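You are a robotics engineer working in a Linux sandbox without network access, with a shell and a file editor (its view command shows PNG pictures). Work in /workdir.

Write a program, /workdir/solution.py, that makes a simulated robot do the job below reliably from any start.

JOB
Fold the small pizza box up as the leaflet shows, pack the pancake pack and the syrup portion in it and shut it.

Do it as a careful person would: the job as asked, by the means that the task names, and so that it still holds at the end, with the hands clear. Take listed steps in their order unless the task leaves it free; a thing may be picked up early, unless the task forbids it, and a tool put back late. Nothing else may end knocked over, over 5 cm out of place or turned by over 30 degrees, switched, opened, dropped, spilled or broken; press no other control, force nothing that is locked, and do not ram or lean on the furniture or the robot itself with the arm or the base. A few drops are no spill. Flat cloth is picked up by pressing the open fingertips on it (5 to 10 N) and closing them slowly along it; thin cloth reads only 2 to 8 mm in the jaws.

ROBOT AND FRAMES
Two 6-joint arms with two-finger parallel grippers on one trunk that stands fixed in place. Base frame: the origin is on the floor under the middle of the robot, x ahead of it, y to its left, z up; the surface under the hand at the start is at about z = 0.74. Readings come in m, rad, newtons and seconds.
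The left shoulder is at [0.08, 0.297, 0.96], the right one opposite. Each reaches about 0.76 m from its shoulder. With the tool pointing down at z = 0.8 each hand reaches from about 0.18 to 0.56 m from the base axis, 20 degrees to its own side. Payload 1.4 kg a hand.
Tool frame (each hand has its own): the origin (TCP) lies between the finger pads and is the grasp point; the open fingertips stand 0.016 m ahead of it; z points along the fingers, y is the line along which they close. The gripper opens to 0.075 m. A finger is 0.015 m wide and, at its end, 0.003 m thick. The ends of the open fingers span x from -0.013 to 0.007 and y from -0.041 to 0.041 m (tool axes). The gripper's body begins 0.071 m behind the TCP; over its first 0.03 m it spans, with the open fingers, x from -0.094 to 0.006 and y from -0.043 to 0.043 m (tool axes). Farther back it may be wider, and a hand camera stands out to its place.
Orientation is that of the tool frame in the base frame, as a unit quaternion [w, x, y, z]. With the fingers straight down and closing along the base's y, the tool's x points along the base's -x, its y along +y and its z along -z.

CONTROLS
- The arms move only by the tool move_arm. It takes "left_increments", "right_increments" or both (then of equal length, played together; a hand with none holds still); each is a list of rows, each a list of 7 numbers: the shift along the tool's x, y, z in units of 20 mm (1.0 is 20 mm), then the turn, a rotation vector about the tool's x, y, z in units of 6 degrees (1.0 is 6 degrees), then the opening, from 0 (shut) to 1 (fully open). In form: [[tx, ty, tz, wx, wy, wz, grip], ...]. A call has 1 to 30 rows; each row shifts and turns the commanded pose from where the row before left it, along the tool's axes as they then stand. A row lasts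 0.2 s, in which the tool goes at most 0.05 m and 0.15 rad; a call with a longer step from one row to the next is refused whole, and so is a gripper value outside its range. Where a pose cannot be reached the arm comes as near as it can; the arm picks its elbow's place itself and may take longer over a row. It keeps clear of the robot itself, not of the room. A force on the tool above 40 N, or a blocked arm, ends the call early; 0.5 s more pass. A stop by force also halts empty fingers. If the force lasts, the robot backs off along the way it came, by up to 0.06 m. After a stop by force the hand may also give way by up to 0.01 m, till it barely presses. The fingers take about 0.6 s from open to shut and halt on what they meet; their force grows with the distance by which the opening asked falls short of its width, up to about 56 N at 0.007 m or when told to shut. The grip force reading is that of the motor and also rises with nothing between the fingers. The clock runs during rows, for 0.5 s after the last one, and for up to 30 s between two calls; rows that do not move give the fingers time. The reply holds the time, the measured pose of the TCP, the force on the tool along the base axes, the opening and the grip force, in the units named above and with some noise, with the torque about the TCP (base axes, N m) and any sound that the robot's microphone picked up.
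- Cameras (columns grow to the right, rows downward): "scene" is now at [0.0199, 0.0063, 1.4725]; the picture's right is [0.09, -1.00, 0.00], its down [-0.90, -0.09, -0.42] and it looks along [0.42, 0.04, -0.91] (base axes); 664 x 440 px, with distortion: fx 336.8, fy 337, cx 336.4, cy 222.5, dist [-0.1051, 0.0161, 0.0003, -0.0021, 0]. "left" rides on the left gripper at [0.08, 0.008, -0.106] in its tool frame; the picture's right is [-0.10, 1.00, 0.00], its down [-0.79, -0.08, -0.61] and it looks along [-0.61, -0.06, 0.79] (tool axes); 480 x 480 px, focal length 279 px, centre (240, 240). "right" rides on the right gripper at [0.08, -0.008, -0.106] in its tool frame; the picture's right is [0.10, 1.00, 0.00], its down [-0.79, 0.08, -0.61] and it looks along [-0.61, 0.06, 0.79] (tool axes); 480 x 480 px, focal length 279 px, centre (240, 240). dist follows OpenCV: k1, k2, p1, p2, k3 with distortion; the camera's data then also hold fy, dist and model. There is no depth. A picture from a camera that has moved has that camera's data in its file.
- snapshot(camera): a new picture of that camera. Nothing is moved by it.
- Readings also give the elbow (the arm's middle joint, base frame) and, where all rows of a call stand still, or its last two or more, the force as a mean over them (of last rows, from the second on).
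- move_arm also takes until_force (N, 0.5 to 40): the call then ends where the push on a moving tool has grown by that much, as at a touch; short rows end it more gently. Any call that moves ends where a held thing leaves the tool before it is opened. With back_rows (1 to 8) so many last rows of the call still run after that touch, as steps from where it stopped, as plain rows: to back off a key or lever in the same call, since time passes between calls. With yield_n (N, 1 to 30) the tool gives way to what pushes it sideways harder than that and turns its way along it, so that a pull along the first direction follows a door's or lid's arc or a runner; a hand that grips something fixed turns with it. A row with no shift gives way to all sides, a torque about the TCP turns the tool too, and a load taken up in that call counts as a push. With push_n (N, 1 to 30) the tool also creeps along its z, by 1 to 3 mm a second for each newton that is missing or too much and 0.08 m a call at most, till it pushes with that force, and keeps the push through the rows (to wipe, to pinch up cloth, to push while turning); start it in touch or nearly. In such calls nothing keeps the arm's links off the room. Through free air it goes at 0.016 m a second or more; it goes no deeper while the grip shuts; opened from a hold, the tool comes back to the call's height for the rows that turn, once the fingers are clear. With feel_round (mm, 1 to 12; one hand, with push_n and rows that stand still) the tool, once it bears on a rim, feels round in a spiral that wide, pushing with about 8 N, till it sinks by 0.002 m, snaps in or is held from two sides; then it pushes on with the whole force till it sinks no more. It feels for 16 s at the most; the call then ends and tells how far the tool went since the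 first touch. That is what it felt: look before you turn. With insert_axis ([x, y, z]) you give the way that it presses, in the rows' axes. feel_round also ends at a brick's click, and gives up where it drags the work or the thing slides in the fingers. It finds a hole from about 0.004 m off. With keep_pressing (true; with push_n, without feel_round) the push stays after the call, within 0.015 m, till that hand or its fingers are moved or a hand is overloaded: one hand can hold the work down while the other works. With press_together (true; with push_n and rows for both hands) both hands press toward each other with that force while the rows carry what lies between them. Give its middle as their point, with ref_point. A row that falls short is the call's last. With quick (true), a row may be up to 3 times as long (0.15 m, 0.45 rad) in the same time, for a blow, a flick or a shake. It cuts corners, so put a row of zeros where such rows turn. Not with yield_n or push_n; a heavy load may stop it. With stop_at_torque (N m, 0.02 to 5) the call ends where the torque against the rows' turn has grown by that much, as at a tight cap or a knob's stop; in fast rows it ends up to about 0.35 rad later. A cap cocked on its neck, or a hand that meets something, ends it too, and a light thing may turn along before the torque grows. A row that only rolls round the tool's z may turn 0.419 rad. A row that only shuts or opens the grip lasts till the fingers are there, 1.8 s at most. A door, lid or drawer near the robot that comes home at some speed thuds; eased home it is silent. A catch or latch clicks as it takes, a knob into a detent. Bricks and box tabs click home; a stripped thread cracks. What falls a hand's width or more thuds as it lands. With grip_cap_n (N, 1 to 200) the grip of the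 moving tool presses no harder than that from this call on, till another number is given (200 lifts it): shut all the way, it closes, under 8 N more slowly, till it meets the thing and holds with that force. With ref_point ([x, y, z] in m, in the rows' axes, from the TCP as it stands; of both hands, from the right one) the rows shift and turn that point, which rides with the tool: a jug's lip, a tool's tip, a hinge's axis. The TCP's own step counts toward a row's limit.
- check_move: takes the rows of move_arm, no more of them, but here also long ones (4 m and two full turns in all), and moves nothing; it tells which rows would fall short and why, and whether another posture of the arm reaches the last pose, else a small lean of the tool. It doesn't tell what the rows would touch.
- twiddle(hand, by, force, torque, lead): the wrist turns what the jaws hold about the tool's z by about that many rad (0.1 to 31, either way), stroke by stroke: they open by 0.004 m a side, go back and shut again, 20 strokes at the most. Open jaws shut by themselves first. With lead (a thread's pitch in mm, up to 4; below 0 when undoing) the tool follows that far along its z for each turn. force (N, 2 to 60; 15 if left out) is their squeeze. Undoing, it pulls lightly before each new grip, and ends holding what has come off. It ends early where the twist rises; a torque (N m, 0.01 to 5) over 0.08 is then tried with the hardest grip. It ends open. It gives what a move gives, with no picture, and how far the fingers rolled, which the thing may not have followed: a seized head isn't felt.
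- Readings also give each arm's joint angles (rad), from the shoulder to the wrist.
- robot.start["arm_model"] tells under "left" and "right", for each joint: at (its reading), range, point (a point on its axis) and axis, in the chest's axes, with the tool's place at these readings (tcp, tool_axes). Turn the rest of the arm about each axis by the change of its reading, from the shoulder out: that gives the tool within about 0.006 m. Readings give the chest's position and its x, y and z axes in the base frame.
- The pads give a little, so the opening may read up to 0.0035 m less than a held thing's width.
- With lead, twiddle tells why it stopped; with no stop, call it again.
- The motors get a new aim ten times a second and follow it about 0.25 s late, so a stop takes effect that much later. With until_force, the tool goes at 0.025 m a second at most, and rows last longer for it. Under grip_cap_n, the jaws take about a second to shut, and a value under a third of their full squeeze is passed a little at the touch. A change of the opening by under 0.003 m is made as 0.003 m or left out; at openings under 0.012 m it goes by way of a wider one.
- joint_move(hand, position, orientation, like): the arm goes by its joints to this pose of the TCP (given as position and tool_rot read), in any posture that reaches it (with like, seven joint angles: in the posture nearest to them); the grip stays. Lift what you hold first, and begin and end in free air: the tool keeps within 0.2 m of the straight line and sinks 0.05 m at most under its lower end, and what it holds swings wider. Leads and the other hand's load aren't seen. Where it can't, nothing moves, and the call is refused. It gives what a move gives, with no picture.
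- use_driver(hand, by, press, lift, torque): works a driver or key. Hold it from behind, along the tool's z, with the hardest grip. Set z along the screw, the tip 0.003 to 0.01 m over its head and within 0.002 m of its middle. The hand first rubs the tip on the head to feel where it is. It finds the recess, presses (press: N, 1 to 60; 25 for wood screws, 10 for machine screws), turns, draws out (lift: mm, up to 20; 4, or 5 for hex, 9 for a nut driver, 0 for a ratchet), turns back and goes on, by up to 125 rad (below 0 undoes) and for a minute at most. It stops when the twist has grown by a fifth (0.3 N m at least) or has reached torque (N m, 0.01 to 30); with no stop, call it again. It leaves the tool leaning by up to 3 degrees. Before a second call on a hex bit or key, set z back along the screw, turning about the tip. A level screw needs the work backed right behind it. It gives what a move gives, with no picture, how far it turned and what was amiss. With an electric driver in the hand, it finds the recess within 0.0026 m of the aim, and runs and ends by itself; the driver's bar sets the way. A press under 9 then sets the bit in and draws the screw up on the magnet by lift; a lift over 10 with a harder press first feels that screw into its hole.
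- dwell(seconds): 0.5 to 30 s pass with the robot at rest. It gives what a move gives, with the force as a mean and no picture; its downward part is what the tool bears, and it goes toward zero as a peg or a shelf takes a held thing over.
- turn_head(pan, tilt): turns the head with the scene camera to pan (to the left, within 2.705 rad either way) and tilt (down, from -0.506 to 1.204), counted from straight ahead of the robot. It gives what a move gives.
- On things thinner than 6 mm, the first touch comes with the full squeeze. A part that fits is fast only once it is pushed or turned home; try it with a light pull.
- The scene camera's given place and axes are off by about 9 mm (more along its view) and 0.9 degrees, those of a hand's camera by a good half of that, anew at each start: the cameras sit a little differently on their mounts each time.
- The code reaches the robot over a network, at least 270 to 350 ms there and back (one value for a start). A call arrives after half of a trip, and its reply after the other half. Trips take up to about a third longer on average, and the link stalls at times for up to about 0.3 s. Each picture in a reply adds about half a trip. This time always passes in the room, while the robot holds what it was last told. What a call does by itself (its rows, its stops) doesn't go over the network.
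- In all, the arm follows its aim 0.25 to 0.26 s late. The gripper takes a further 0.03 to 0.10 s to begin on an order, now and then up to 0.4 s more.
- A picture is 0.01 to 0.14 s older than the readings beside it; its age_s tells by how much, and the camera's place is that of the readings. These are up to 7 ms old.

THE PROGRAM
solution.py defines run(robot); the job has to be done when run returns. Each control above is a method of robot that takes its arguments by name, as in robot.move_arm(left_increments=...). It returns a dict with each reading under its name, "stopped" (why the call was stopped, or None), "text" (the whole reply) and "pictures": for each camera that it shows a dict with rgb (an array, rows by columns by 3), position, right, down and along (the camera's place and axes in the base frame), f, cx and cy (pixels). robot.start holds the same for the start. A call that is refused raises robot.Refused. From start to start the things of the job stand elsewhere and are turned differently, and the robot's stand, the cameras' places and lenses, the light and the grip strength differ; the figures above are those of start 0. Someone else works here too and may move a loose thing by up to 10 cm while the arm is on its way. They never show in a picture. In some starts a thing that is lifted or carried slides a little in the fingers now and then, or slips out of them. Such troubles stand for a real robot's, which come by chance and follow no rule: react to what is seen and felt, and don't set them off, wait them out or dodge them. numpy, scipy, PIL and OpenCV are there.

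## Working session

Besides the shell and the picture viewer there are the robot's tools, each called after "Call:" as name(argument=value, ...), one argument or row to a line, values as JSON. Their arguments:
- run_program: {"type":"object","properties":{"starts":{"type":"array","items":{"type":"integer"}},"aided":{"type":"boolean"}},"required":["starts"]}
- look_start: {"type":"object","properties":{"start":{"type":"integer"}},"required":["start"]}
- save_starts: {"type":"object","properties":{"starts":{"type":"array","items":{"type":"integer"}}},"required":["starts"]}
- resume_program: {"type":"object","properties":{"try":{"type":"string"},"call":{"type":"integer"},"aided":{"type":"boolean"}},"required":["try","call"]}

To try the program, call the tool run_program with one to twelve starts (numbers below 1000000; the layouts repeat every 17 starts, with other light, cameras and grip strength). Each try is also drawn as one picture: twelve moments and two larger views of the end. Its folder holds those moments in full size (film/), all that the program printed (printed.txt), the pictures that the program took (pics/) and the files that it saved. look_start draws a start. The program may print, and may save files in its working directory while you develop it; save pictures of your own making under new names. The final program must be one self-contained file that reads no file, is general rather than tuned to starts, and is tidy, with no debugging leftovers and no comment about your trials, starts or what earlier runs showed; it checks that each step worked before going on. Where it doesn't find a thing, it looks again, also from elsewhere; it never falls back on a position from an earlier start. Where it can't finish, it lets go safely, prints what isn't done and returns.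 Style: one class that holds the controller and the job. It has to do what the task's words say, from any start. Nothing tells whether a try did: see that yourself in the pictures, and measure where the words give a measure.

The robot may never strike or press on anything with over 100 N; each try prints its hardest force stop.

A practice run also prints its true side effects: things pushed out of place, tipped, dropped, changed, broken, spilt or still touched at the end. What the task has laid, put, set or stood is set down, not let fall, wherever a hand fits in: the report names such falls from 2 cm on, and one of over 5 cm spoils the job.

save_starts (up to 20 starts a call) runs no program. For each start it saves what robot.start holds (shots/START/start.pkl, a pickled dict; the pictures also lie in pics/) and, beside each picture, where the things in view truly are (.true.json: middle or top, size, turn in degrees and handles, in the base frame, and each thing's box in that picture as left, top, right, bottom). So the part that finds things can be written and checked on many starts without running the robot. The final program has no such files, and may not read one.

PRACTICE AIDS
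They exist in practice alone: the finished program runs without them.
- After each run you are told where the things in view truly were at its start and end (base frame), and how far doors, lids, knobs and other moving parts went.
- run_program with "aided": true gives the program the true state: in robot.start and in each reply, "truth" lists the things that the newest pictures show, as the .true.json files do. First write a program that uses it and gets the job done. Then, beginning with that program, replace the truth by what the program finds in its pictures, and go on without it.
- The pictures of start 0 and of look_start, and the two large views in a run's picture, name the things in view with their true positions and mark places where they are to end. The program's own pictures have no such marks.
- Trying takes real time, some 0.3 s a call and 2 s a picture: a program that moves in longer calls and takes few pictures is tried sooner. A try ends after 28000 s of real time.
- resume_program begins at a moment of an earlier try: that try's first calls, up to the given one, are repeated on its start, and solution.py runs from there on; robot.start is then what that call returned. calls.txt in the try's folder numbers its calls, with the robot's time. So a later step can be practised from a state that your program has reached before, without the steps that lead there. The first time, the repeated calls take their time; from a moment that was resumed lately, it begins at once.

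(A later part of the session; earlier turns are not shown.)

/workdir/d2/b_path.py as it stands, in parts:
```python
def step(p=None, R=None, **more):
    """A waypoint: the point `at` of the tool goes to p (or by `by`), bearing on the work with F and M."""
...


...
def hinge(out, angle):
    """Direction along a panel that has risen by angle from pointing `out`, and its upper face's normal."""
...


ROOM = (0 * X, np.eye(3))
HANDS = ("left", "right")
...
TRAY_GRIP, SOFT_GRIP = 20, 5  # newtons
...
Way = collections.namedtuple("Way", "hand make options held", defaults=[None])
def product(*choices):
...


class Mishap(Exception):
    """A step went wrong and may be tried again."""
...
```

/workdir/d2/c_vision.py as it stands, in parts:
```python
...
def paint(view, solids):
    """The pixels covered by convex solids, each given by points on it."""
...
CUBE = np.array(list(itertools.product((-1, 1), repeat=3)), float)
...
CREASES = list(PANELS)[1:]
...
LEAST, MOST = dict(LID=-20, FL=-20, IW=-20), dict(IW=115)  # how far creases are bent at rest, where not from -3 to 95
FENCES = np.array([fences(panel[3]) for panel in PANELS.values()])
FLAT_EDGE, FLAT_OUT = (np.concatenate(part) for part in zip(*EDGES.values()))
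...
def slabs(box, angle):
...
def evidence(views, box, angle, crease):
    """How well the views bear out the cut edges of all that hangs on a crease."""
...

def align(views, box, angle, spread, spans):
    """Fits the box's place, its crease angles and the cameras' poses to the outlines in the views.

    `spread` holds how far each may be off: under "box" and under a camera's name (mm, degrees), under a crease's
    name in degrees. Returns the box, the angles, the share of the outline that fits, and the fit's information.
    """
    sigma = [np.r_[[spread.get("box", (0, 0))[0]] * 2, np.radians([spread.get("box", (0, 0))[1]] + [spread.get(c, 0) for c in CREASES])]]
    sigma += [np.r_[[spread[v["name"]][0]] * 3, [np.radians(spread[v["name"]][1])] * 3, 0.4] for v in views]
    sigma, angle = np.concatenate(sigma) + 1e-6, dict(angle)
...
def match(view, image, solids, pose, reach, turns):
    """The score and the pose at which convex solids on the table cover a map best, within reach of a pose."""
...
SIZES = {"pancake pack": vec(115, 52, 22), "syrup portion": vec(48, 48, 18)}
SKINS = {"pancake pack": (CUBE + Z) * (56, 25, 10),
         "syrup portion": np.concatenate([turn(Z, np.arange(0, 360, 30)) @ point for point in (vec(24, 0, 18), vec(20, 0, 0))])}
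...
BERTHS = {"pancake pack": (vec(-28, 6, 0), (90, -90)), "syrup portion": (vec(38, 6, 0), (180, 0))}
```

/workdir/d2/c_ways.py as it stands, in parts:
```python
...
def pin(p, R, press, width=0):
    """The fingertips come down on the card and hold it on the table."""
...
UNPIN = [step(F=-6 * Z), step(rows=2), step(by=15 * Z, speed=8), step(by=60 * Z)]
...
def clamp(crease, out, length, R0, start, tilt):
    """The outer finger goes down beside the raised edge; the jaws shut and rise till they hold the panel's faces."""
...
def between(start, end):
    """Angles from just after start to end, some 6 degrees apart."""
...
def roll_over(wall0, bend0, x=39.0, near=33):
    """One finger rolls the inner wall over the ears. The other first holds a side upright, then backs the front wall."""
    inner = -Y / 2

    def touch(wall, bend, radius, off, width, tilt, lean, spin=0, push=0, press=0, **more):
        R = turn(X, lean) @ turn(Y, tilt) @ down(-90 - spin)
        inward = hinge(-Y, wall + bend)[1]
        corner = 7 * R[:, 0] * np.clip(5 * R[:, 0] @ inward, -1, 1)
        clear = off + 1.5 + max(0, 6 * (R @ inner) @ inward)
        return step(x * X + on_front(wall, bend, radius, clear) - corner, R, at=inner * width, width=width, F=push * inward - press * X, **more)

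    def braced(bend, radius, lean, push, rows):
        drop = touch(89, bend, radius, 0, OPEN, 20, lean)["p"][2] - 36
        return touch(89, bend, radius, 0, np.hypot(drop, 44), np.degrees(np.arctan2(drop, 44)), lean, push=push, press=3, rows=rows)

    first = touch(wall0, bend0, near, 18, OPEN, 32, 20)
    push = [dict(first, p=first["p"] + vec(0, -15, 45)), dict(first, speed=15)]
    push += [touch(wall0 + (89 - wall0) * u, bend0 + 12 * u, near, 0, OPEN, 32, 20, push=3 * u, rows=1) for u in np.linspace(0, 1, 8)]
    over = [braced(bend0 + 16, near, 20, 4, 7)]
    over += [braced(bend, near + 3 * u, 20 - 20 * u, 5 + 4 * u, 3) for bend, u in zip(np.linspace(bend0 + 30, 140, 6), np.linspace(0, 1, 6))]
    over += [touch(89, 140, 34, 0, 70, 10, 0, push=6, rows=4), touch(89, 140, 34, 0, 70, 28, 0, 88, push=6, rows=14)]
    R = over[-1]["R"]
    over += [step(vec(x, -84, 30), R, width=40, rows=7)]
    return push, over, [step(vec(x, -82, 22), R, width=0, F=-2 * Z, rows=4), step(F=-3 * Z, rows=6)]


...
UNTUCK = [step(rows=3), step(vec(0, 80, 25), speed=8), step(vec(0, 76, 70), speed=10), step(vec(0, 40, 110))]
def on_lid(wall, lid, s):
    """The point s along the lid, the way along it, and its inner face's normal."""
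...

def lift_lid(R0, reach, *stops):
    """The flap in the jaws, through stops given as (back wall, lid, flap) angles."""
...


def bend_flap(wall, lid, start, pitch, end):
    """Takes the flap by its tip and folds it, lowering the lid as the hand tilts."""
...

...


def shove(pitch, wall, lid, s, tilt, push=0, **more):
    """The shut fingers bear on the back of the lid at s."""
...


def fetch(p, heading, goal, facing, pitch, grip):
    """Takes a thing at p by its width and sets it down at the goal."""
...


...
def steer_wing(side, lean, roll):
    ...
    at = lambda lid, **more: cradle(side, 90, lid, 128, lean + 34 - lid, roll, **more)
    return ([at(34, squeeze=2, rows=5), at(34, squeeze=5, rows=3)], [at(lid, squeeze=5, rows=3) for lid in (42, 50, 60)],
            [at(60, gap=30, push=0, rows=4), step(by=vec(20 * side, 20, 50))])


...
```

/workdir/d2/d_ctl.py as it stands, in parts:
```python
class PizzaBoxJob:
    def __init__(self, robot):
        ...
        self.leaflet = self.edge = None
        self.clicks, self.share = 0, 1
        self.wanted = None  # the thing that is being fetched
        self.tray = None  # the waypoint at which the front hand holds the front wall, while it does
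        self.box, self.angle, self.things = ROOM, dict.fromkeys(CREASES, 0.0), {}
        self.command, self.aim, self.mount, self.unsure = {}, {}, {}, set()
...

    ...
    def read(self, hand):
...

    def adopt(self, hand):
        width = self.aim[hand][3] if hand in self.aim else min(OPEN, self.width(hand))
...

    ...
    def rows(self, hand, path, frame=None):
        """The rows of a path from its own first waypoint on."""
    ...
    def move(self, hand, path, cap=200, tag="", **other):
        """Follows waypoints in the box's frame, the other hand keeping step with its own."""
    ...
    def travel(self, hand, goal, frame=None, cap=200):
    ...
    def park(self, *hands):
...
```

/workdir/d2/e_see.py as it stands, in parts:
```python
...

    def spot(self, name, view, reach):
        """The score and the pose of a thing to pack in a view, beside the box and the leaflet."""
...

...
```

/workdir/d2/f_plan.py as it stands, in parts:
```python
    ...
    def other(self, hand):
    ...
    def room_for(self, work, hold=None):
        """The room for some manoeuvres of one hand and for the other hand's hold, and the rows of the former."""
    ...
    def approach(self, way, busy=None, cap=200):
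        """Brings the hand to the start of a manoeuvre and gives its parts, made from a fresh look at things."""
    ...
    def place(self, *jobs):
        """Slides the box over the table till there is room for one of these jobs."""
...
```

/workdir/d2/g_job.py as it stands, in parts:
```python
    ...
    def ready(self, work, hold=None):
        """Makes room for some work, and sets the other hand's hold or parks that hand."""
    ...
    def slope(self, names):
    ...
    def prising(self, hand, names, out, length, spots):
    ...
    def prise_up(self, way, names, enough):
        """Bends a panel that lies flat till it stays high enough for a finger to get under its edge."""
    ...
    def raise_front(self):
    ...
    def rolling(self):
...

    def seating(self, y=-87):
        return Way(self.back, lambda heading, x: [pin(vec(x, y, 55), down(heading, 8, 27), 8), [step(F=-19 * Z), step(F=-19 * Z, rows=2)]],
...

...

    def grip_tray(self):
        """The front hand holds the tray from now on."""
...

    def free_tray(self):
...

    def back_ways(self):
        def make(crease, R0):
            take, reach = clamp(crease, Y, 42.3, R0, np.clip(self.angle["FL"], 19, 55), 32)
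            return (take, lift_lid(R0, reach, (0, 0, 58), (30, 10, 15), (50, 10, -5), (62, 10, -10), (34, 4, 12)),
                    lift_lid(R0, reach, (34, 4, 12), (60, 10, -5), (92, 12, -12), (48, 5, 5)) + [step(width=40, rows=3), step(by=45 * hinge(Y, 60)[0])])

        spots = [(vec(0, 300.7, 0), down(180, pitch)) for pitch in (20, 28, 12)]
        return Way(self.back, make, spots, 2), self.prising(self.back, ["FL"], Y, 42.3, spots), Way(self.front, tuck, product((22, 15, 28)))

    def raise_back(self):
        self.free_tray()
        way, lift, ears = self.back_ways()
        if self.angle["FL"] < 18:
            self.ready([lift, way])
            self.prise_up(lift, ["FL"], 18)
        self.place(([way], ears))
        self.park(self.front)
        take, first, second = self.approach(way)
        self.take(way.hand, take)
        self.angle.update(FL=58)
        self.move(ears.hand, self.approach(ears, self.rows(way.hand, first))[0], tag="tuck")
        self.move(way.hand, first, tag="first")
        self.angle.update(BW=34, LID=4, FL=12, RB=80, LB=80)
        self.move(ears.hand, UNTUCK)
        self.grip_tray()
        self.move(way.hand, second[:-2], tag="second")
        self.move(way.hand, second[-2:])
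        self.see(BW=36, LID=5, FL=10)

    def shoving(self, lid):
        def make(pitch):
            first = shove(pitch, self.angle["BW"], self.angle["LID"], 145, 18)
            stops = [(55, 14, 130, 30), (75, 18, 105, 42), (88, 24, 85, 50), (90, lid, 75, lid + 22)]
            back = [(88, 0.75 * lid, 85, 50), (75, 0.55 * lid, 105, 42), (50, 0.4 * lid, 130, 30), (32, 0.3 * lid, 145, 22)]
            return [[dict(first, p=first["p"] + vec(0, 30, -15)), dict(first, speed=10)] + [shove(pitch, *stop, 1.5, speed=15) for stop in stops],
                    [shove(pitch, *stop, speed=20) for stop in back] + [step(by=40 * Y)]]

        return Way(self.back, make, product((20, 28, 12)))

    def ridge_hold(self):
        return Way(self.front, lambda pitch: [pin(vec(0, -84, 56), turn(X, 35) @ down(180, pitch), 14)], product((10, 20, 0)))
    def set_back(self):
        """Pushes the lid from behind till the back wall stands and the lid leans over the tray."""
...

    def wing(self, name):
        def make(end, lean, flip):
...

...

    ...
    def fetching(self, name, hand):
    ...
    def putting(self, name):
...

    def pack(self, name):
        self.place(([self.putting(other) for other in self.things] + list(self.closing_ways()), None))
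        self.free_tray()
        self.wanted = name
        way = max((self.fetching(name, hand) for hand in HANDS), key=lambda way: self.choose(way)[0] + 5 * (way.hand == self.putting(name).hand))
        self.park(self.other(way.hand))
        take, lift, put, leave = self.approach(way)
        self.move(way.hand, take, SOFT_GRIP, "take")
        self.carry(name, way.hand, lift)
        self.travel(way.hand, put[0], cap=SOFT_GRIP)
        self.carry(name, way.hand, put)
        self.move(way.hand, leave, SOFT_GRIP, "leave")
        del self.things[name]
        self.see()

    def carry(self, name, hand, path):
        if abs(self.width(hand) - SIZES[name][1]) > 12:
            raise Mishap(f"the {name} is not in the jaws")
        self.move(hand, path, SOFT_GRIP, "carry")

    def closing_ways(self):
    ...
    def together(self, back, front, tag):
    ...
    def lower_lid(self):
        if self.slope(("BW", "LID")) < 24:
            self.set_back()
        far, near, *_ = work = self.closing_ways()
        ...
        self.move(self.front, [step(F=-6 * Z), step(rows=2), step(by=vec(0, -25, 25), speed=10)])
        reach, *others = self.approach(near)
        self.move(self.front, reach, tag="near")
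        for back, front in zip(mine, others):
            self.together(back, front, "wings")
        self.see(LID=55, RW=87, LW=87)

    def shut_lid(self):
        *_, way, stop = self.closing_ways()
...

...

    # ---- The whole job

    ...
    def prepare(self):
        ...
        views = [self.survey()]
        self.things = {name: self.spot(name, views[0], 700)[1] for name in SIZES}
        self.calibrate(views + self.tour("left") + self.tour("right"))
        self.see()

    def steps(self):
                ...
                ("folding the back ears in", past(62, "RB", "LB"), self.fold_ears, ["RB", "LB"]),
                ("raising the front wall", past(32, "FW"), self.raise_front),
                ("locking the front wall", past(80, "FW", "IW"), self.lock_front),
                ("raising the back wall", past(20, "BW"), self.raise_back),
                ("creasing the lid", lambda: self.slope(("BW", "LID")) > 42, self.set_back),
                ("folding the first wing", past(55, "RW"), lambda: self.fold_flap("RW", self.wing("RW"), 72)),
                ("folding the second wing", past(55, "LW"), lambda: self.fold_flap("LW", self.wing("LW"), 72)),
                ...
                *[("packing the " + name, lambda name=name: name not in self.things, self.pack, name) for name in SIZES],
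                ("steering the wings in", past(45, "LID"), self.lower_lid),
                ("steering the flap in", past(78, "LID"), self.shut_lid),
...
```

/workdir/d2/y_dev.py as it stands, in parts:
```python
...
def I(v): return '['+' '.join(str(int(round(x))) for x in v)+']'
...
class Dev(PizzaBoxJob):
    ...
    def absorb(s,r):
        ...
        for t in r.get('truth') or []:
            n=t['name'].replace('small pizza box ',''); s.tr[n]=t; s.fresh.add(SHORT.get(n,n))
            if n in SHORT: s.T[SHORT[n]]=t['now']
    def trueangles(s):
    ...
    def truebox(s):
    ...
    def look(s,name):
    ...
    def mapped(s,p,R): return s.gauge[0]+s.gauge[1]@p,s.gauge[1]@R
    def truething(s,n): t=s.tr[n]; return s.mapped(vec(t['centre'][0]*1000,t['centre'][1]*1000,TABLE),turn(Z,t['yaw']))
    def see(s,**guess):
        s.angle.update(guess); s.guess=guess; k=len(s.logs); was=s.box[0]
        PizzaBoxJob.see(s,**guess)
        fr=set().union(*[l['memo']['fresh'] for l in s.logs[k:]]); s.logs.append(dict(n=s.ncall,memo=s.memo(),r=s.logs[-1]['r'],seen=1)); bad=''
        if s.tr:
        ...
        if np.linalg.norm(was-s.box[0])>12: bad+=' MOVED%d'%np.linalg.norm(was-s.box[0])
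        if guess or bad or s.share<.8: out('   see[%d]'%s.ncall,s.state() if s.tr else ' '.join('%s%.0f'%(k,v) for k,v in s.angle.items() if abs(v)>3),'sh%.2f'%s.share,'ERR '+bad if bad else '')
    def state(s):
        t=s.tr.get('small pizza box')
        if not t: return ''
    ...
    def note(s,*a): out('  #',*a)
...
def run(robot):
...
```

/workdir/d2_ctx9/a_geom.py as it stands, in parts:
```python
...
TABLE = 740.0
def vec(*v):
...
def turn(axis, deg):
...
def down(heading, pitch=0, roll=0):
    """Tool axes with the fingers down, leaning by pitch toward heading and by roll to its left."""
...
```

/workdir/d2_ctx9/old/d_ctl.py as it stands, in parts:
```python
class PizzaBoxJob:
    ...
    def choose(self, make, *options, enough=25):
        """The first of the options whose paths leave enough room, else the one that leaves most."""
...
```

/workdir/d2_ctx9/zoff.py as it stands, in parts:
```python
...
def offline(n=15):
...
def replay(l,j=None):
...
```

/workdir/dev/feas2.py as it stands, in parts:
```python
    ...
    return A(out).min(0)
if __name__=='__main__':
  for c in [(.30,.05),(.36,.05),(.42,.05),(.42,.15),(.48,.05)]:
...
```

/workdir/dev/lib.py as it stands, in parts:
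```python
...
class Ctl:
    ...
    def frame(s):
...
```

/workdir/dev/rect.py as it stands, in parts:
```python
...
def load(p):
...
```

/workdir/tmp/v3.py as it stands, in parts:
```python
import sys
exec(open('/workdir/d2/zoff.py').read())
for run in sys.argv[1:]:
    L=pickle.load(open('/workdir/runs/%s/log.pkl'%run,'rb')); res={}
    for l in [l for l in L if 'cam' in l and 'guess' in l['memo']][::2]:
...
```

View /workdir/tmp/a.png

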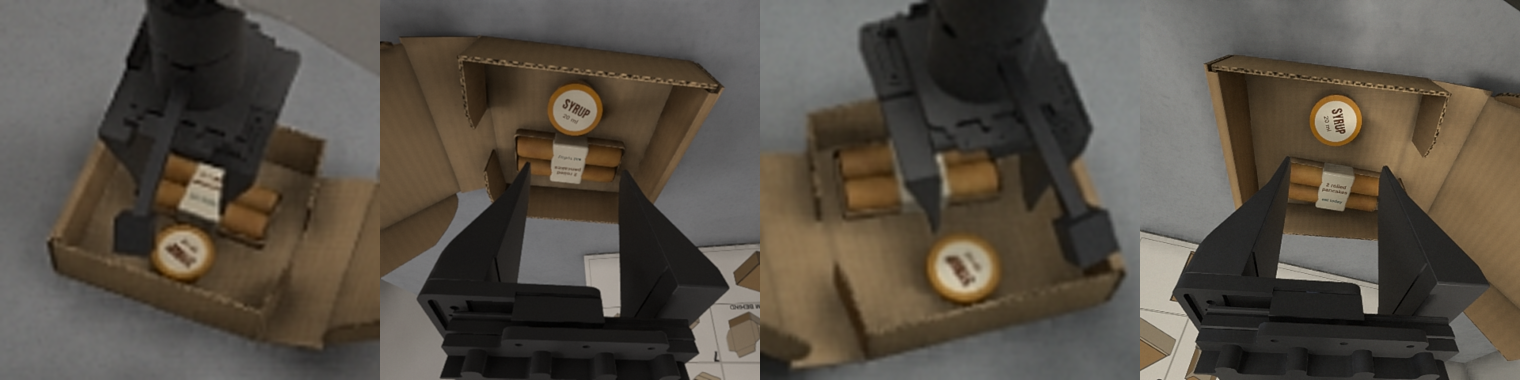

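```bash
cd /workdir; python3 - <<'E'
p='d2/e_see.py'; s=open(p).read()
a=s.index('    def spot(self')
s=s[:a]+'''    def clutter(self, view, but=None):
        """The pixels of the leaflet and of the things to pack."""
        origin, axes, size = self.leaflet
        things = self.things | {name: (self.box[0] + self.box[1] @ p, self.box[1] @ R) for name, (p, R) in self.packed.items()}
        solids = [origin + CUBE * (size + 8) @ axes.T] + [p + SKINS[name] @ R.T for name, (p, R) in things.items() if name != but]
        return cv2.dilate(paint(view, solids), np.ones((5, 5))) > 0

    def spot(self, name, view, pose, reach, in_box=False):
        """The score and the pose of a thing to pack in a view. It is warmer than the table, and both redder and paler than the card."""
        card, tint = paint(view, slabs(self.box, self.angle)), view["tint"]
        odd = np.where(cv2.dilate(card, np.ones((5, 5))), 0, (tint - 0.05) / 0.025)
        inside = (cv2.erode(card, np.ones((5, 5))) > 0) & np.isfinite(tint)
        if in_box and inside.any():
            odd[inside] = 8 * np.abs(tint[inside] / np.median(tint[inside]) - 1.05) - 3
        odd = np.float32(np.where(self.clutter(view, name), 0, np.nan_to_num(np.clip(odd, -1, 1))))
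        for reach, turns in ((reach, np.arange(0, 180, 9)), (25, np.arange(-12, 13, 3))):
            score, pose = match(view, odd, [SKINS[name]], pose, reach, turns if SIZES[name][0] > SIZES[name][1] else [0])
        return score, pose

    def fit(self, views, expected, loose, start=None):
        """Fits the box to the views, searching through all angles of the loose creases. Returns how well it fits, the box and its angles."""
        spread = {name: 0.3 if abs(a) < 0.8 else 3 for name, a in expected.items()} | dict.fromkeys(loose, 6) | {"WT": 1}
        spread.update(box=(25, 6), scene=(0.7, 0.07), left=(1.5, 0.4), right=(1.5, 0.4))
        box, angle, _, _ = align([dict(views[0])], start or self.box, expected, spread, (12, 8, 5, 3))
        for _ in range(2):
            for crease in loose:
                tried = [a for a in angle[crease] + np.arange(-120, 120, 3) if LEAST.get(crease, -3) <= a <= MOST.get(crease, 95)] or [expected[crease]]
                angle[crease] = max(tried, key=lambda a: evidence(views, box, angle | {crease: a}, crease) - min(abs(a - expected[crease]) / 4, 7))
            copies = [dict(view) for view in views]
            box, angle, share, _ = align(copies, box, angle, spread | {"box": (4, 1.5)}, (5, 3, 2, 2))
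            if share > 0.93:
                break
        return share - 2 * np.mean([misfit(view, box, angle) for view in copies]), box, angle

    def perceive(self, views, loose):
        """Fits the box where it is expected. Failing that, seeks it all round, in the other shapes that it may have taken."""
        for view in views:
            view["clutter"] = self.clutter(view)
        best = self.fit(views, self.angle, loose)
        if best[0] < 0.85:
            shapes = LID_SHAPES if self.slope(("BW", "LID")) > 10 else FRONT_SHAPES if self.angle["FW"] > 10 else []
            starts = []
            for shape in [{}] + shapes:
                angle = self.angle | shape
                found = match(views[0], np.where(views[0]["clutter"], 0, views[0]["brown"]), slabs(ROOM, angle), self.box, 170, np.arange(-42, 43, 6))[1]
                for box in (self.box, found):
                    box, _, share, _ = align([dict(views[0])], box, angle, dict.fromkeys(shape, 8) | dict(box=(25, 6), scene=(0.7, 0.07)), (10, 6, 4, 3))
                    starts.append((share - 2 * misfit(views[0], box, _), _, box))
            for _, angle, box in sorted(starts, key=lambda start: -start[0])[:3]:
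                quality, *fit = self.fit(views, angle, [name for name in CREASES if name != "WT" and (name[1] != "F" or angle["FW"] < 80)], box)
                best = max(best, (quality - 0.04, *fit), key=lambda fit: fit[0])
                if best[0] > 0.85:
                    break
        quality, self.box, self.angle = best
        return quality

    def faces_box(self, hand):
        (p, R), (c, C) = self.pose(hand), self.mount[hand]
        local = (np.concatenate(slabs(self.box, self.angle)) - p - R @ c) @ R @ C
        return (np.abs(local[:, :2]).max(1) < 0.8 * local[:, 2]).mean() > 0.15

    def see(self, **guess):
        """Looks at the box and the things. The creases named have just been worked, and may stand near the angles given."""
        self.angle.update(guess)
        views = [self.look(name) for name in ("scene", *filter(self.faces_box, HANDS))]
        self.share = self.perceive(views, [name for name in guess if name != "WT"])
        for name, pose in self.things.items():
            score, pose = max((self.spot(name, view, pose, 130) for view in views), key=lambda found: found[0])
            if score > 0.58:
                self.things[name] = pose
        return views
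'''
open(p,'w').write(s)
p='d2/c_vision.py'; s=open(p).read()
s=s.replace('''def align(views, box''','''def misfit(view, box, angle):
    """The brown that joins the box's picture but lies outside it, and the grey inside it, as a share of its area."""
    mask, margin = paint(view, slabs(box, angle)), np.ones((5, 5) if view["name"] == "scene" else (11, 11))
    brown = np.where(view["clutter"], 0, view["brown"])
    labels = cv2.connectedComponents(np.uint8(brown > 0.5) | mask)[1]
    stray = np.isin(labels, labels[mask > 0]) & (cv2.dilate(mask, margin) == 0)
    return (stray.sum() + (brown[cv2.erode(mask, margin) > 0] < -0.5).sum()) / max(mask.sum(), 100 * margin.size)


def align(views, box''')
s=s.replace('''FENCES = np''','''# Shapes that the front wall and the lid may have sprung into.
FRONT_SHAPES = [dict(FW=42, WT=5, IW=24), dict(FW=46, WT=25, IW=45), dict(FW=50, WT=42, IW=62, RS=77, LS=77, RF=76, LF=76),
                dict(FW=90, WT=80, IW=100, RS=89, LS=89, RF=90, LF=90)]
LID_SHAPES = [dict(BW=wall, LID=lid) for wall, lid in ((12, 8), (30, 8), (12, 35), (32, 30), (52, 30), (30, 60), (55, 55), (40, 88), (80, 30), (87, 52), (89, 86))]
FENCES = np''')
open(p,'w').write(s)
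p='d2/d_ctl.py'; s=open(p).read()
s=s.replace('''self.box, self.angle, self.things = ROOM, dict.fromkeys(CREASES, 0.0), {}''','''self.box, self.angle = ROOM, dict.fromkeys(CREASES, 0.0)
        self.things, self.packed = {}, {}  # the poses of those on the table, and of those in the box in its frame''')
open(p,'w').write(s)
p='d2/y_dev.py'; s=open(p).read()
s=s.replace("        PizzaBoxJob.see(s,**guess)\n","        views=PizzaBoxJob.see(s,**guess)\n").replace("'ERR '+bad if bad else '')\n","'ERR '+bad if bad else '')\n        return views\n")
open(p,'w').write(s)
E
cat > tmp/v2.py <<'E'
import sys
exec(open('/workdir/d2/zoff.py').read())
from multiprocessing import Pool
cv2.setNumThreads(1)
def sees(run):
    L=pickle.load(open('/workdir/runs/%s/log.pkl'%run,'rb'))
    for i,l in enumerate(L[:-3]):
        if l.get('cam')=='scene' and 'guess' in l['memo']:
            k=i+1
            while L[k].get('cam') in HANDS and k<i+3: k+=1
            yield L[i:k]
def test(ls):
    j,v=replay(ls[0]); views=[v]+[replay(l,j)[1] for l in ls[1:]]
    t=offline(15); vars(t).update(ls[-1]['memo']); box=t.mapped(*t.truebox()); A=t.trueangles()
    if 'packed' not in ls[0]['memo']:
        j.packed={n:(BERTHS[n][0],turn(Z,90)) for n in SIZES if n not in j.things}; j.things={n:t.truething(n) for n in j.things}
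    fr=set().union(*[l['memo']['fresh'] for l in ls])
    if t.front!='left': fr={ {'R':'L','L':'R'}[k[0]]+k[1] if k in('RS','LS','RF','LF','RB','LB','RW','LW') else k for k in fr}
    g=[k for k in j.guess if k!='WT']; t0=time.process_time(); sh=j.perceive(views,g)
    d=(j.box[0]-box[0])@box[1]; Q=box[1].T@j.box[1]; dy=np.degrees(np.arctan2(Q[1,0],Q[0,0]))
    e={k:j.angle[k]-A[k] for k in A if k in fr}
    if 'IW' in e: e['IW']+=j.angle['WT']-A['WT']
    e.pop('WT',0)
    return j,views,dict(n=ls[0]['n'],d=d[:2],dy=dy,sh=sh,e=e,A=A,g=g,t=time.process_time()-t0,bf='small pizza box' in fr,tilt=t.tr['small pizza box']['tilt'])
def one(run):
    run,*rng=run.split(':'); o=''
    R=[test(ls)[2] for ls in sees(run) if not rng or int(rng[0])<=ls[0]['n']<=int(rng[-1])]
    ok=[r for r in R if r['bf']]
    o+='%s %d pos med %.1f quality p10 %.2f med %.2f t %.1f max %.1f\n'%(run,len(R),np.median([np.linalg.norm(r['d']) for r in ok]),np.percentile([r['sh'] for r in R],10),np.median([r['sh'] for r in R]),np.mean([r['t'] for r in R]),max(r['t'] for r in R))
    for r in R:
        bad={k:'%d(%d)'%(v+r['A'][k],r['A'][k]) for k,v in r['e'].items() if abs(v)>8}
        if bad or r['sh']<.7 or r['bf'] and(np.abs(r['d']).max()>4 or abs(r['dy'])>1.5): o+=' '.join(map(str,['  ',r['n'],I(r['d']),'%.1f q%.2f t%d'%(r['dy'],r['sh'],r['tilt']),','.join(r['g']),*['%s=%s'%kv for kv in bad.items()]]))+'\n'
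    return o
if __name__=='__main__':
    with Pool(2) as P: print(''.join(P.map(one,sys.argv[1:],1)))
E
OMP_NUM_THREADS=1 python3 tmp/v2.py 108_start11 108_start3 108_start2:0:400 108_start15:0:370
```

```text
multiprocessing.pool.RemoteTraceback: 
"""
Traceback (most recent call last):
  File "/workdir/tmp/v2.py", line 27, in one
    R=[test(ls)[2] for ls in sees(run) if not rng or int(rng[0])<=ls[0]['n']<=int(rng[-1])]
       ~~~~^^^^
  File "/workdir/tmp/v2.py", line 19, in test
    g=[k for k in j.guess if k!='WT']; t0=time.process_time(); sh=j.perceive(views,g)
                                                                  ~~~~~~~~~~^^^^^^^^^
  File "src", line 1134, in perceive
  File "src", line 426, in misfit
  File "src", line 365, in slabs
  File "src", line 248, in placements
IndexError: only integers, slices (`:`), ellipsis (`...`), numpy.newaxis (`None`) and integer or boolean arrays are valid indices
"""

The above exception was the direct cause of the following exception:

Traceback (most recent call last):
  File "/workdir/tmp/v2.py", line 35, in <module>
    with Pool(2) as P: print(''.join(P.map(one,sys.argv[1:],1)))
                                     ~~~~~^^^^^^^^^^^^^^^^^^^^
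IndexError: only integers, slices (`:`), ellipsis (`...`), numpy.newaxis (`None`) and integer or boolean arrays are valid indices
```

```bash
cd /workdir; python3 - <<'E'
p='d2/e_see.py'; s=open(p).read()
s=s.replace("box, _, share, _ = align([dict(views[0])], box, angle, dict.from","box, fitted, share, _ = align([dict(views[0])], box, angle, dict.from").replace("misfit(views[0], box, _), _, box))","misfit(views[0], box, fitted), fitted, box))")
open(p,'w').write(s)
E
time OMP_NUM_THREADS=1 python3 tmp/v2.py 108_start11 108_start3 108_start2:0:400 108_start15:0:370
```

```text
108_start11 74 pos med 1.0 quality p10 0.94 med 0.98 t 0.6 max 9.6
   251 [-1 0] 0.2 q0.86 t3  BW=26(14) LID=12(22)
   273 [-4 1] -0.7 q0.96 t5  IW=106(94)
   281 [-3 -4] -0.0 q0.80 t4  BW=33(20) LID=8(18) RW=-8(0)
   294 [-1 -1] 0.2 q0.96 t0  IW=106(97)
   300 [-1 -1] 0.4 q0.97 t0 BW,LID IW=106(97)
   304 [-1 -1] 0.4 q0.99 t0  IW=106(97)
   355 [-1 -1] 0.7 q0.99 t0  IW=108(98)
   361 [-1 -1] -0.1 q0.99 t0  IW=109(98)
   364 [0 -1] 0.2 q0.97 t0  IW=107(98)
   373 [-1 0] 0.2 q0.99 t0  IW=108(98)
   379 [0 1] 0.3 q0.99 t0  IW=108(98)
   382 [-1 0] 0.1 q0.99 t0  IW=107(98)
   386 [0 0] 0.0 q0.99 t0  IW=107(98)
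   392 [0 0] 0.1 q0.91 t0  LB=45(85)
   396 [-1 1] 0.0 q0.94 t0  IW=108(98)
   408 [0 3] 0.7 q0.88 t0  LW=68(54)
108_start3 101 pos med 1.2 quality p10 0.91 med 0.99 t 0.7 max 10.6
   362 [-2 1] -0.7 q0.90 t3  BW=30(19) LID=6(15)
   382 [-6 -1] -0.9 q0.78 t14  RB=71(80) BW=-3(16)
   387 [-6 -1] -1.2 q0.85 t12 FL RS=97(89) RB=69(80) BW=-2(15)
   392 [-2 -2] -0.6 q0.79 t19  RS=99(89) LS=74(89) RB=71(80) BW=-6(14)
   400 [-4 3] -0.2 q0.60 t5  BW=35(18) LID=6(15) RW=48(0) FL=-10(9)
   521 [-1 -3] -0.2 q0.94 t0  IW=3(97) LW=92(69)
   525 [-1 -4] -0.3 q0.99 t0  IW=2(97)
   537 [-2 -3] -0.2 q0.90 t0  BW=34(44) LID=42(29) RW=80(59)
   548 [-2 -1] -0.2 q0.91 t0  IW=4(97)
   554 [-2 -2] -0.2 q0.90 t0  IW=4(97)
108_start2 58 pos med 1.1 quality p10 0.92 med 0.98 t 0.8 max 11.0
   319 [-1 -1] 0.6 q0.93 t0  LF=90(76)
   329 [-1 -1] 0.4 q0.95 t0  RF=91(78)
   334 [-2 -1] 0.0 q0.92 t0  RF=87(78) IW=72(62)
   339 [-2 0] -0.3 q0.93 t0 RS LS=83(75) RF=89(76) IW=136(61)
   342 [-2 -1] -0.1 q0.94 t0  RF=91(76) IW=137(61)
   347 [-2 0] -0.6 q0.92 t0 FL RF=92(75) LF=86(77) IW=138(61)
   350 [-3 0] -0.7 q0.93 t0  RF=92(75) LF=85(77) IW=138(61)
   355 [-1 0] 0.1 q0.92 t0 RS RF=92(75) IW=137(61)
   358 [-3 -1] 0.1 q0.93 t0  RF=92(75) LF=87(76) IW=139(61)
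   362 [-1 0] 0.4 q0.99 t0  RF=91(75) LF=87(76) IW=140(61)
   370 [-2 -1] -0.2 q0.79 t2  RS=68(58) RF=89(72) LF=90(74) IW=145(54)
   378 [0 -1] -0.4 q0.92 t0  RF=88(72) LF=87(74) IW=146(53) FL=13(4)
   380 [-1 -1] -0.4 q0.91 t1  RF=89(72) FW=31(40) IW=144(53)
   385 [-1 -1] 0.3 q0.91 t0 FL RF=89(72) FW=34(42) IW=143(54)
   391 [-2 0] 0.2 q0.93 t9  RF=90(72) IW=142(54)
   399 [-4 -3] 0.8 q0.70 t4  RF=92(72) RB=84(70) IW=139(55) BW=30(21)
108_start15 59 pos med 0.8 quality p10 0.79 med 0.98 t 0.7 max 5.7
   65 [0 -1] -0.6 q0.79 t0  RS=43(0)
   80 [0 -1] -0.0 q0.77 t0 LS RS=70(0)
   250 [-2 0] -0.5 q0.79 t3  RS=79(88)
   351 [-2 -1] -0.7 q0.93 t3  BW=25(15) LID=11(20)
   363 [-5 0] -1.4 q0.91 t10  BW=0(10)
   368 [-3 0] -0.9 q0.98 t6 FL BW=0(9)

real	2m11.311s
user	3m47.822s
sys	0m1.365s
```

```bash
cd /workdir; python3 - <<'E'
p='d2/g_job.py'; s=open(p).read()
a=s.index('    def seating(self'); b=s.index('    def grip_tray(self')
s=s[:a]+'''    def seating(self, y=-83):
        return Way(self.back, lambda heading, x: [pin(vec(x, y, 55), down(heading, 8, 27), 8), [step(F=-22 * Z)]], product((245, 232, 220), (-55, -40)))

    def seat_tabs(self):
        """The back hand presses on the pinched wall's top while the jaws drag the tabs over their slots, and ease to let them sink."""
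        clicks, y = self.clicks, -83
        for _ in range(4):
            touch, press = self.approach(self.seating(y))
            self.move(self.back, touch, tag="seat")
            if ((self.pose(self.back)[0] - self.box[0]) @ self.box[1])[2] > 45:
                self.move(self.back, press + [step(F=-26 * Z)], tag="seat")
                for cap in (14, 25, 40):
                    if self.clicks == clicks:
                        self.move(self.front, [step(width=15, rows=3), step(width=0, rows=6)], cap, tag="nip")
                    if self.clicks == clicks:
                        self.move(self.front, [step(width=15, rows=4)], cap, tag="ease")
                y += 3
            else:
                y -= 4
            self.move(self.back, UNPIN)
            if self.clicks > clicks:
                return True
            self.move(self.front, [step(width=0, rows=5)], TRAY_GRIP)
        return False

    def lock_front(self):
        if self.angle["FW"] < 32:
            self.raise_front()
        if self.angle["FW"] < 32:
            raise Mishap("the front wall stays down")
        (way,), hold = job = self.rolling()
        self.ready(*job)
        self.angle.update(LS=90, LF=85)
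        push, over, pinch = self.approach(way)
        self.move(way.hand, push, tag="push")
        self.move(way.hand, over[:7], tag="over")
        self.move(way.hand, over[7:], tag="over")
        self.take(way.hand, pinch)
        self.move(hold.hand, [step(rows=2), step(width=30, rows=3), step(by=60 * Z)])
        self.tray = pinch[0]
        self.angle.update(LOCKED, WT=68, IW=112)
        self.see()
        self.place(([self.seating()], None))
        clicked = self.seat_tabs()
        self.free_tray()
        self.angle.update(LOCKED if clicked else FRONT_SHAPES[2])
        self.see(FW=self.angle["FW"])
        self.locked = self.angle["FW"] > 80
        if self.locked:
            self.angle.update(LOCKED)

'''+s[b:]
a=s.index('    def back_ways(self'); b=s.index('    def wing(self')
s=s[:a]+'''    def back_ways(self):
        def make(crease, R0):
            take, reach = clamp(crease, Y, 42.3, R0, np.clip(self.angle["FL"], 19, 55), 32)
            return take, *lift_lid(R0, reach + 8)

        spots = [(vec(0, 300.7, 0), down(180, pitch)) for pitch in (20, 28, 12)]
        return Way(self.back, make, spots), self.prising(self.back, ["FL"], Y, 42.3, spots), Way(self.front, tuck, product((32, 26, 38)))

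    def lift_back(self):
        """One hand lifts the lid by its flap while the other keeps the back ears in and the tray down."""
        way, lift, ears = self.back_ways()
        if self.angle["FL"] < 18:
            self.ready([lift, way])
            self.prise_up(lift, ["FL"], 18)
        self.place(([way], ears))
        self.park(self.front)
        take, rise, _ = self.approach(way)
        self.take(way.hand, take)
        self.angle.update(FL=54)
        self.move(ears.hand, self.approach(ears, self.rows(way.hand, rise))[0], tag="tuck")
        reach = np.linalg.norm((self.tip(way.hand) - vec(0, 300.7, 1.5))[1:])
        rise, leave = lift_lid(turn(X, 32) @ take[0]["R"], np.clip(reach, 15, 40))
        self.move(way.hand, rise[:len(rise) * 2 // 3], tag="first")
        self.move(way.hand, rise[len(rise) * 2 // 3:], tag="first")
        self.move(way.hand, leave)
        self.move(ears.hand, UNTUCK)
        self.angle.update(RB=82, LB=82)
        self.see(BW=26, LID=5, FL=10)

    def shoving(self):
        wall, lid = self.angle["BW"], self.angle["LID"]
        return Way(self.back, lambda pitch: shove(pitch, self.angle["BW"], self.angle["LID"], 52 if lid < 16 and self.angle["RW"] < 30 else 32), product((20, 28, 12)))

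    def ridge_hold(self):
        return Way(self.front, lambda pitch: [pin(vec(0, -84, 56), turn(X, 35) @ down(180, pitch), 14)], product((10, 20, 0)))

    def raise_back(self):
        """Pushes from behind till the back wall stands and the lid leans over the tray."""
        if self.slope(("BW", "LID")) < 16 and self.angle["RW"] < 30:
            self.lift_back()
        if self.slope(("BW", "LID")) < 12:
            raise Mishap("the lid stays down")
        way, hold = self.shoving(), self.ridge_hold()
        self.place(([way], hold))
        self.free_tray()
        self.move(hold.hand, self.approach(hold, self.room_for([way])[1])[0], tag="hold")
        push, bend, ease = self.approach(way)
        self.move(self.back, push, tag="shove")
        self.move(self.back, bend, tag="bend")
        self.move(self.back, ease)
        self.move(hold.hand, UNPIN)
        self.see(BW=40, LID=20)

'''+s[b:]
a=s.index('    def pack(self'); b=s.index('    def carry(self')
s=s[:a]+'''    def pack(self, name):
        self.place(([self.putting(other) for other in self.things] + list(self.closing_ways()), None))
        self.free_tray()
        self.wanted = name
        way = max((self.fetching(name, hand) for hand in HANDS), key=lambda way: self.choose(way)[0] + 5 * (way.hand == self.putting(name).hand))
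        self.park(self.other(way.hand))
        take, lift, put, leave = self.approach(way)
        self.move(way.hand, take, SOFT_GRIP, "take")
        self.carry(name, way.hand, lift)
        self.travel(way.hand, put[0], cap=SOFT_GRIP)
        self.carry(name, way.hand, put)
        self.move(way.hand, leave, SOFT_GRIP, "leave")
        del self.things[name]
        self.packed[name] = BERTHS[name][0], turn(Z, BERTHS[name][1][0])
        views = self.see()
        self.note("inbox", [(round(sc, 2), I((p - self.box[0]) @ self.box[1])) for sc, (p, R) in (self.spot(name, view, self.box, 110, True) for view in views)])

'''+s[b:]
s=s.replace('''        if self.slope(("BW", "LID")) < 24:
            self.set_back()''','''        if self.slope(("BW", "LID")) < 24 or self.angle["BW"] < self.angle["LID"] - 12:
            self.raise_back()''')
s=s.replace('''        reach, *others = self.approach(near)
''','''        reach, *others = self.approach(near)
        if self.angle["BW"] < 70:
            raise Mishap("the back wall won't stand")
''').replace("self.see(LID=55, RW=87, LW=87)","self.see(BW=87, LID=60, RW=86, LW=86)")
a=s.index('    def shut_lid(self'); b=s.index('    # ---- The whole job')
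s=s[:a]+'''    def check_wings(self):
        if not self.wings_in():
            raise Mishap("a wing is outside")

    def wings_in(self):
        return self.angle["BW"] > 76 and self.angle["LID"] > 44 and min(self.angle["RW"], self.angle["LW"]) > 77

    def shut_lid(self):
        *_, way, stop = self.closing_ways()
        reach, *mine = self.approach(stop)
        self.check_wings()
        self.move(self.back, reach, tag="stop")
        reach, *others = self.approach(way)
        self.check_wings()
        self.move(self.front, reach, tag="lip")
        for back, front in zip(mine, others):
            self.together(back, front, "shut")
        self.see(LID=85, FL=90)

    def close(self):
        """Steers the wings and the flap in, and presses on the lid's edge till the fingertips meet the front wall beside it."""
        if not self.wings_in():
            self.lower_lid()
        self.check_wings()
        if self.angle["LID"] < 79:
            self.shut_lid()
        if self.angle["LID"] < 79:
            raise Mishap("the flap is outside")
        self.park(self.back)
        way = Way(self.front, lambda pitch: [pin(vec(0, -78, 56), down(-90, pitch), 22)], product((0, -8, 8)))
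        self.move(self.front, self.approach(way)[0], tag="press")
        self.move(self.front, UNPIN)
        self.park(self.front)
        self.see(LID=89)

'''+s[b:]
s=s.replace('''        self.things = {name: self.spot(name, views[0], 700)[1] for name in SIZES}
''','''        for name in SIZES:
            self.things[name] = self.spot(name, views[0], (vec(420, 0, TABLE), np.eye(3)), 700)[1]
''')
s=s.replace('''                ("raising the front wall", past(32, "FW"), self.raise_front),
                ("locking the front wall", past(80, "FW", "IW"), self.lock_front),
                ("raising the back wall", past(20, "BW"), self.raise_back),
                ("creasing the lid", lambda: self.slope(("BW", "LID")) > 42, self.set_back),
''','''                ("locking the front wall", lambda: self.locked, self.lock_front),
                ("raising the back wall", lambda: self.slope(("BW", "LID")) > 42 and self.angle["BW"] > 22, self.raise_back),
''')
a=s.index('                ("steering the wings in"')
s=s[:a]+'''                ("shutting the lid", lambda: self.wings_in() and self.angle["LID"] > 86, self.close)]
'''
open(p,'w').write(s)

p='d2/c_ways.py'; s=open(p).read()
s=s.replace("[step(vec(x, -82, 22), R, width=0, F=-2 * Z, rows=4), step(F=-3 * Z, rows=6)]","[step(vec(x, -82, 12), R, width=0, F=-2 * Z, rows=5), step(F=-3 * Z, rows=5)]")
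a=s.index('def lift_lid('); b=s.index('def bend_flap(')
s=s[:a]+'''def lift_lid(R0, reach):
    """Lifts the lid by the flap in the jaws. A pull keeps it straight, so that it is the back wall's crease that gives."""
    def held(wall, lid, flap, pull):
        p, up, inward = on_lid(wall, lid, 163.1)
        return step(p + reach * hinge(Y, wall + lid + flap)[0], turn(X, wall + lid + flap - 90) @ R0, F=pull * up + inward, rows=1)

    stops = (0, 0, 58, 0), (12, 3, 35, 4), (35, 4, 10, 5), (72, 4, -5, 5), (72, 4, -5, 5), (40, 4, 10, 1), (32, 4, 12, 0)
    return ([held(*stop) for start, end in zip(stops, stops[1:]) for stop in between(start, end)],
            [step(width=40, rows=3), step(by=45 * hinge(Y, 50)[0])])


'''+s[b:]
a=s.index('def shove('); b=s.index('def fetch(')
s=s[:a]+'''def shove(pitch, wall, lid, end):
    """The shut fingers slide down the back of the lid, push the back wall upright, and bend the lid over the tray."""
    def touch(wall, lid, s, tilt, push=0, speed=15):
        p, _, inward = on_lid(wall, lid, s)
        return step(p - 3 * inward, turn(X, tilt - 90) @ down(180, pitch), width=0, F=push * inward, speed=speed)

    s, low = np.interp(wall + lid, (45, 75), (145, 30)), max(0, 52 - wall - lid)
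    first = touch(wall, lid, s, np.clip(wall + lid - 25, 18, 32), speed=10)
    push = [dict(first, p=first["p"] + vec(0, 30, -15 * s / 145)), first, touch(wall + 0.7 * low, lid + 0.3 * low, 0.8 * s, 26, 1),
            touch(wall + low + 4, lid, 15, 30, 1), touch(wall + low + 10, 0, -10, 34, 2), touch(90, 0, -10, 44, 5, 8)]
    bend = [touch(90, 20, 15, 46, 2), touch(90, 30, 60, 52, 1.5), touch(90, end, 75, end + 22, 1.5)]
    ease = [touch(*stop, speed=20) for stop in ((88, 0.75 * end, 85, 50), (75, 0.55 * end, 105, 42), (50, 0.4 * end, 130, 30), (32, 0.3 * end, 145, 22))]
    return push, bend, ease + [step(by=40 * Y)]


'''+s[b:]
s=s.replace("for lid in (42, 50, 60)],\n            [at(60, gap=30, push=0, rows=4)","for lid in (42, 50, 60, 69)],\n            [at(69, gap=30, push=0, rows=4)")
open(p,'w').write(s)

p='d2/c_vision.py'; s=open(p).read()
s=s.replace('''FRONT_SHAPES = [dict(FW=42, WT=5, IW=24), dict(FW=46, WT=25, IW=45), dict(FW=50, WT=42, IW=62, RS=77, LS=77, RF=76, LF=76),
                dict(FW=90, WT=80, IW=100, RS=89, LS=89, RF=90, LF=90)]''','''LOCKED = dict(FW=90, WT=82, IW=98, RS=89, LS=89, RF=90, LF=90)
FRONT_SHAPES = [dict(FW=42, WT=5, IW=24), dict(FW=46, WT=25, IW=45), dict(FW=50, WT=42, IW=62, RS=77, LS=77, RF=76, LF=76), LOCKED]''')
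open(p,'w').write(s)
p='d2/e_see.py'; s=open(p).read()
s=s.replace('''        spread = {name: 0.3 if abs(a) < 0.8 else 3 for name, a in expected.items()} | dict.fromkeys(loose, 6) | {"WT": 1}''','''        spread = {name: 3 if name in self.bent() else 0.1 for name in CREASES} | dict.fromkeys(loose, 6) | {"WT": 0.5}''')
s=s.replace('''[name for name in CREASES if name != "WT" and (name[1] != "F" or angle["FW"] < 80)], box)''','''[name for name in CREASES if name in loose + self.bent()], box)''')
s=s.replace('''    def fit(self, views''','''    def bent(self):
        """The creases that have been worked and are free to move."""
        fixed = LOCKED if self.locked or self.tray else ["WT"]
        return [name for name, angle in self.angle.items() if angle > 2.5 and name not in fixed]

    def fit(self, views''')
s=s.replace('''FRONT_SHAPES if self.angle["FW"] > 10 else []''','''FRONT_SHAPES if "FW" in self.bent() else []''')
open(p,'w').write(s)
p='d2/d_ctl.py'; s=open(p).read()
s=s.replace("self.clicks, self.share = 0, 1","self.clicks, self.share, self.locked = 0, 1, False")
s=s.replace('''    def adopt(self''','''    def tip(self, hand):
        """Where a hand's fingertips are in the box's frame."""
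        return (self.pose(hand)[0] - self.box[0]) @ self.box[1]

    def adopt(self''')
open(p,'w').write(s)
p='d2/g_job.py'; s=open(p).read()
s=s.replace("if ((self.pose(self.back)[0] - self.box[0]) @ self.box[1])[2] > 45:","if self.tip(self.back)[2] > 45:")
open(p,'w').write(s)
E
cat tmp/pp.sh; grep -n "set_back\|shoving\|pressing\|back_ways\|seating" tmp/*.py | head
```

```text
cd /workdir; python3 tmp/p1.py $1 11 15 2 0 1 10 13 16 > tmp/o1 2>&1 & 
python3 tmp/p1.py $1 3 4 5 6 7 8 9 12 14; wait; cat tmp/o1
tmp/p1b.py:4:place('seat',([j.seating()],None)); j.tray=None; place('press',([j.pressing(-83,55,30)],None)); j.angle.update(WT=90,IW=90)
tmp/p1b.py:5:way,lift,ears=j.back_ways(); place('bl',([lift,way],None)); j.angle.update(FL=22); place('back',([way],ears)); j.angle.update(BW=26,LID=2,FL=5,RB=83,LB=83)
tmp/p1b.py:6:j.tray=dict(tray_grip(15)[0],**tray_grip(15)[1],width=0); place('shove',([j.shoving(52)],j.ridge_hold())); j.angle.update(BW=40,LID=21)
```

```bash
cd /workdir; cat tmp/p1.py tmp/p1b.py; grep -n "def " d2/g_job.py | cut -c1-80 | tr '\n' ';' | cut -c1-2500
```

```text
import sys,time
exec(open('/workdir/d2/zoff.py').read())
L=pickle.load(open('/workdir/tmp/layouts.pkl','rb')); upto=int(sys.argv[1])
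for n in map(int,sys.argv[2:]) if len(sys.argv)>2 else L:
    j=offline(n); vars(j).update(L[n]); res=[]; t0=time.time()
    j.note=lambda *a:None
    def place(tag,*jobs):
        if len(res)>=upto: return
        f=j.better_place(jobs,12)
        if f: j.box=f[1][-1],turn(Z,f[2][-1])@j.box[1]
        ms=[round(j.room_for(*job)[0]) for job in jobs]; work,hold=jobs[np.argmax(ms)]; mi=mirroring(j.box[1]); A=mi[:,None]*j.box[1]; why=''
        if max(ms)<5:
            for w in work+[hold]*bool(hold):
                m,_,rows=j.choose(w); r=j.room({w.hand:columns(rows,0)}); why+='%s%d,'%(min(r,key=r.get)[1][:3] if m<5 else '',m)
        res.append('%s%s%s:%d%s'%(tag,'fb'[work[0].hand==j.back] if len(jobs)>1 else '','(%d,%d,%d)'%(*(j.box[0]*mi)[:2],round(np.degrees(np.arctan2(A[1,0],A[0,0]))%360)) if f else '',max(ms),'['+why+']' if why else ''))
    for name in sorted(('RS','LS'),key=lambda name:-min(12,max(j.room_for(*j.side_job(name,h,'fold'))[0] for h in HANDS))):
        place(name+'l',*[j.side_job(name,h,'lift') for h in (j.back,j.front)]); j.angle[name]=22
        place(name,*[j.side_job(name,h,'fold') for h in (j.back,j.front)]); j.angle[name]=76
    place('fe',j.ear_job(['RF','LF'])); j.angle.update(RF=72,LF=72)
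    place('be',j.ear_job(['RB','LB'])); j.angle.update(RB=72,LB=72)
    if upto>6: exec(open('/workdir/tmp/p1b.py').read())
    print(n,' '.join(res),'%.0fs'%(time.time()-t0),flush=True)
way,lift,hold=j.front_ways(); place('fl',([lift,way],None)); j.angle.update(IW=20); place('fr',([way],hold)); j.angle.update(FW=42,IW=23,RS=66,LS=66)
place('roll',j.rolling()); (w,),h=j.rolling(); j.tray=w.make()[2][0]; j.angle.update(RS=88,LS=88,RF=90,LF=90,FW=90,WT=70,IW=110,RB=66,LB=66)
def stay(path): j.aim[j.front]=j.rows(j.front,path)[-1]
place('seat',([j.seating()],None)); j.tray=None; place('press',([j.pressing(-83,55,30)],None)); j.angle.update(WT=90,IW=90)
way,lift,ears=j.back_ways(); place('bl',([lift,way],None)); j.angle.update(FL=22); place('back',([way],ears)); j.angle.update(BW=26,LID=2,FL=5,RB=83,LB=83)
j.tray=dict(tray_grip(15)[0],**tray_grip(15)[1],width=0); place('shove',([j.shoving(52)],j.ridge_hold())); j.angle.update(BW=40,LID=21)
place('RW',([j.wing('RW')],None)); j.angle.update(RW=68,BW=37); place('LW',([j.wing('LW')],None)); j.angle.update(LW=68,BW=35); place('FL',([j.flap()],None)); j.angle.update(FL=55,BW=33,LID=19)
place('pack',([j.putting(o) for o in j.things]+list(j.closing_ways()),None)); j.tray=None
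for name in list(j.things):
    j.wanted=name; res.append('%s%s'%(name[:3],[round(j.choose(j.fetching(name,h))[0]) for h in HANDS])); del j.things[name]
place('close',(list(j.closing_ways()),j.ridge_hold()))
4:    def holding(self, hand, y, press, away=15):;9:    def ready(self, work, hold=None):;16:    def take(self, hand, path, cap=200):;22:    def slope(self, names):;25:    def prising(self, hand, names, out, length, spots):;28:    def prise_up(self, way, names, enough):;39:    def either(self, job):;47:    def side_job(self, name, hand, stage):;50:        def fold(crease, R0):;58:    def fold_side(self):;70:    def ear(self, name, tops=(135, 125, 105, 85), start=None):;73:        def make(top, lean, flip):;80:    def ear_job(self, names):;84:    def fold_ears(self, names):;97:    def front_ways(self):;98:        def make(crease, R0):;107:    def raise_front(self):;120:    def rolling(self):;121:        def steady(lean):;126:    def seating(self, y=-83):;129:    def seat_tabs(self):;151:    def lock_front(self):;177:    def grip_tray(self):;184:    def free_tray(self):;189:    def back_ways(self):;190:        def make(crease, R0):;197:    def lift_back(self):;218:    def shoving(self):;222:    def ridge_hold(self):;225:    def raise_back(self):;242:    def wing(self, name):;243:        def make(end, lean, flip):;249:    def flap(self):;252:    def fold_flap(self, name, way, rest):;261:    def fetching(self, name, hand):;264:        def make(pitch, swing, facing):;271:    def putting(self, name):;275:    def pack(self, name):;292:    def carry(self, name, hand, path):;297:    def closing_ways(self):;303:    def together(self, back, front, tag):;306:    def lower_lid(self):;327:    def check_wings(self):;331:    def wings_in(self):;334:    def shut_lid(self):;346:    def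 close(self):;364:    def let_go(self):;370:    def attempt(self, what, done, act, *arguments):;386:    def prepare(self):;394:    def steps(self):;
```

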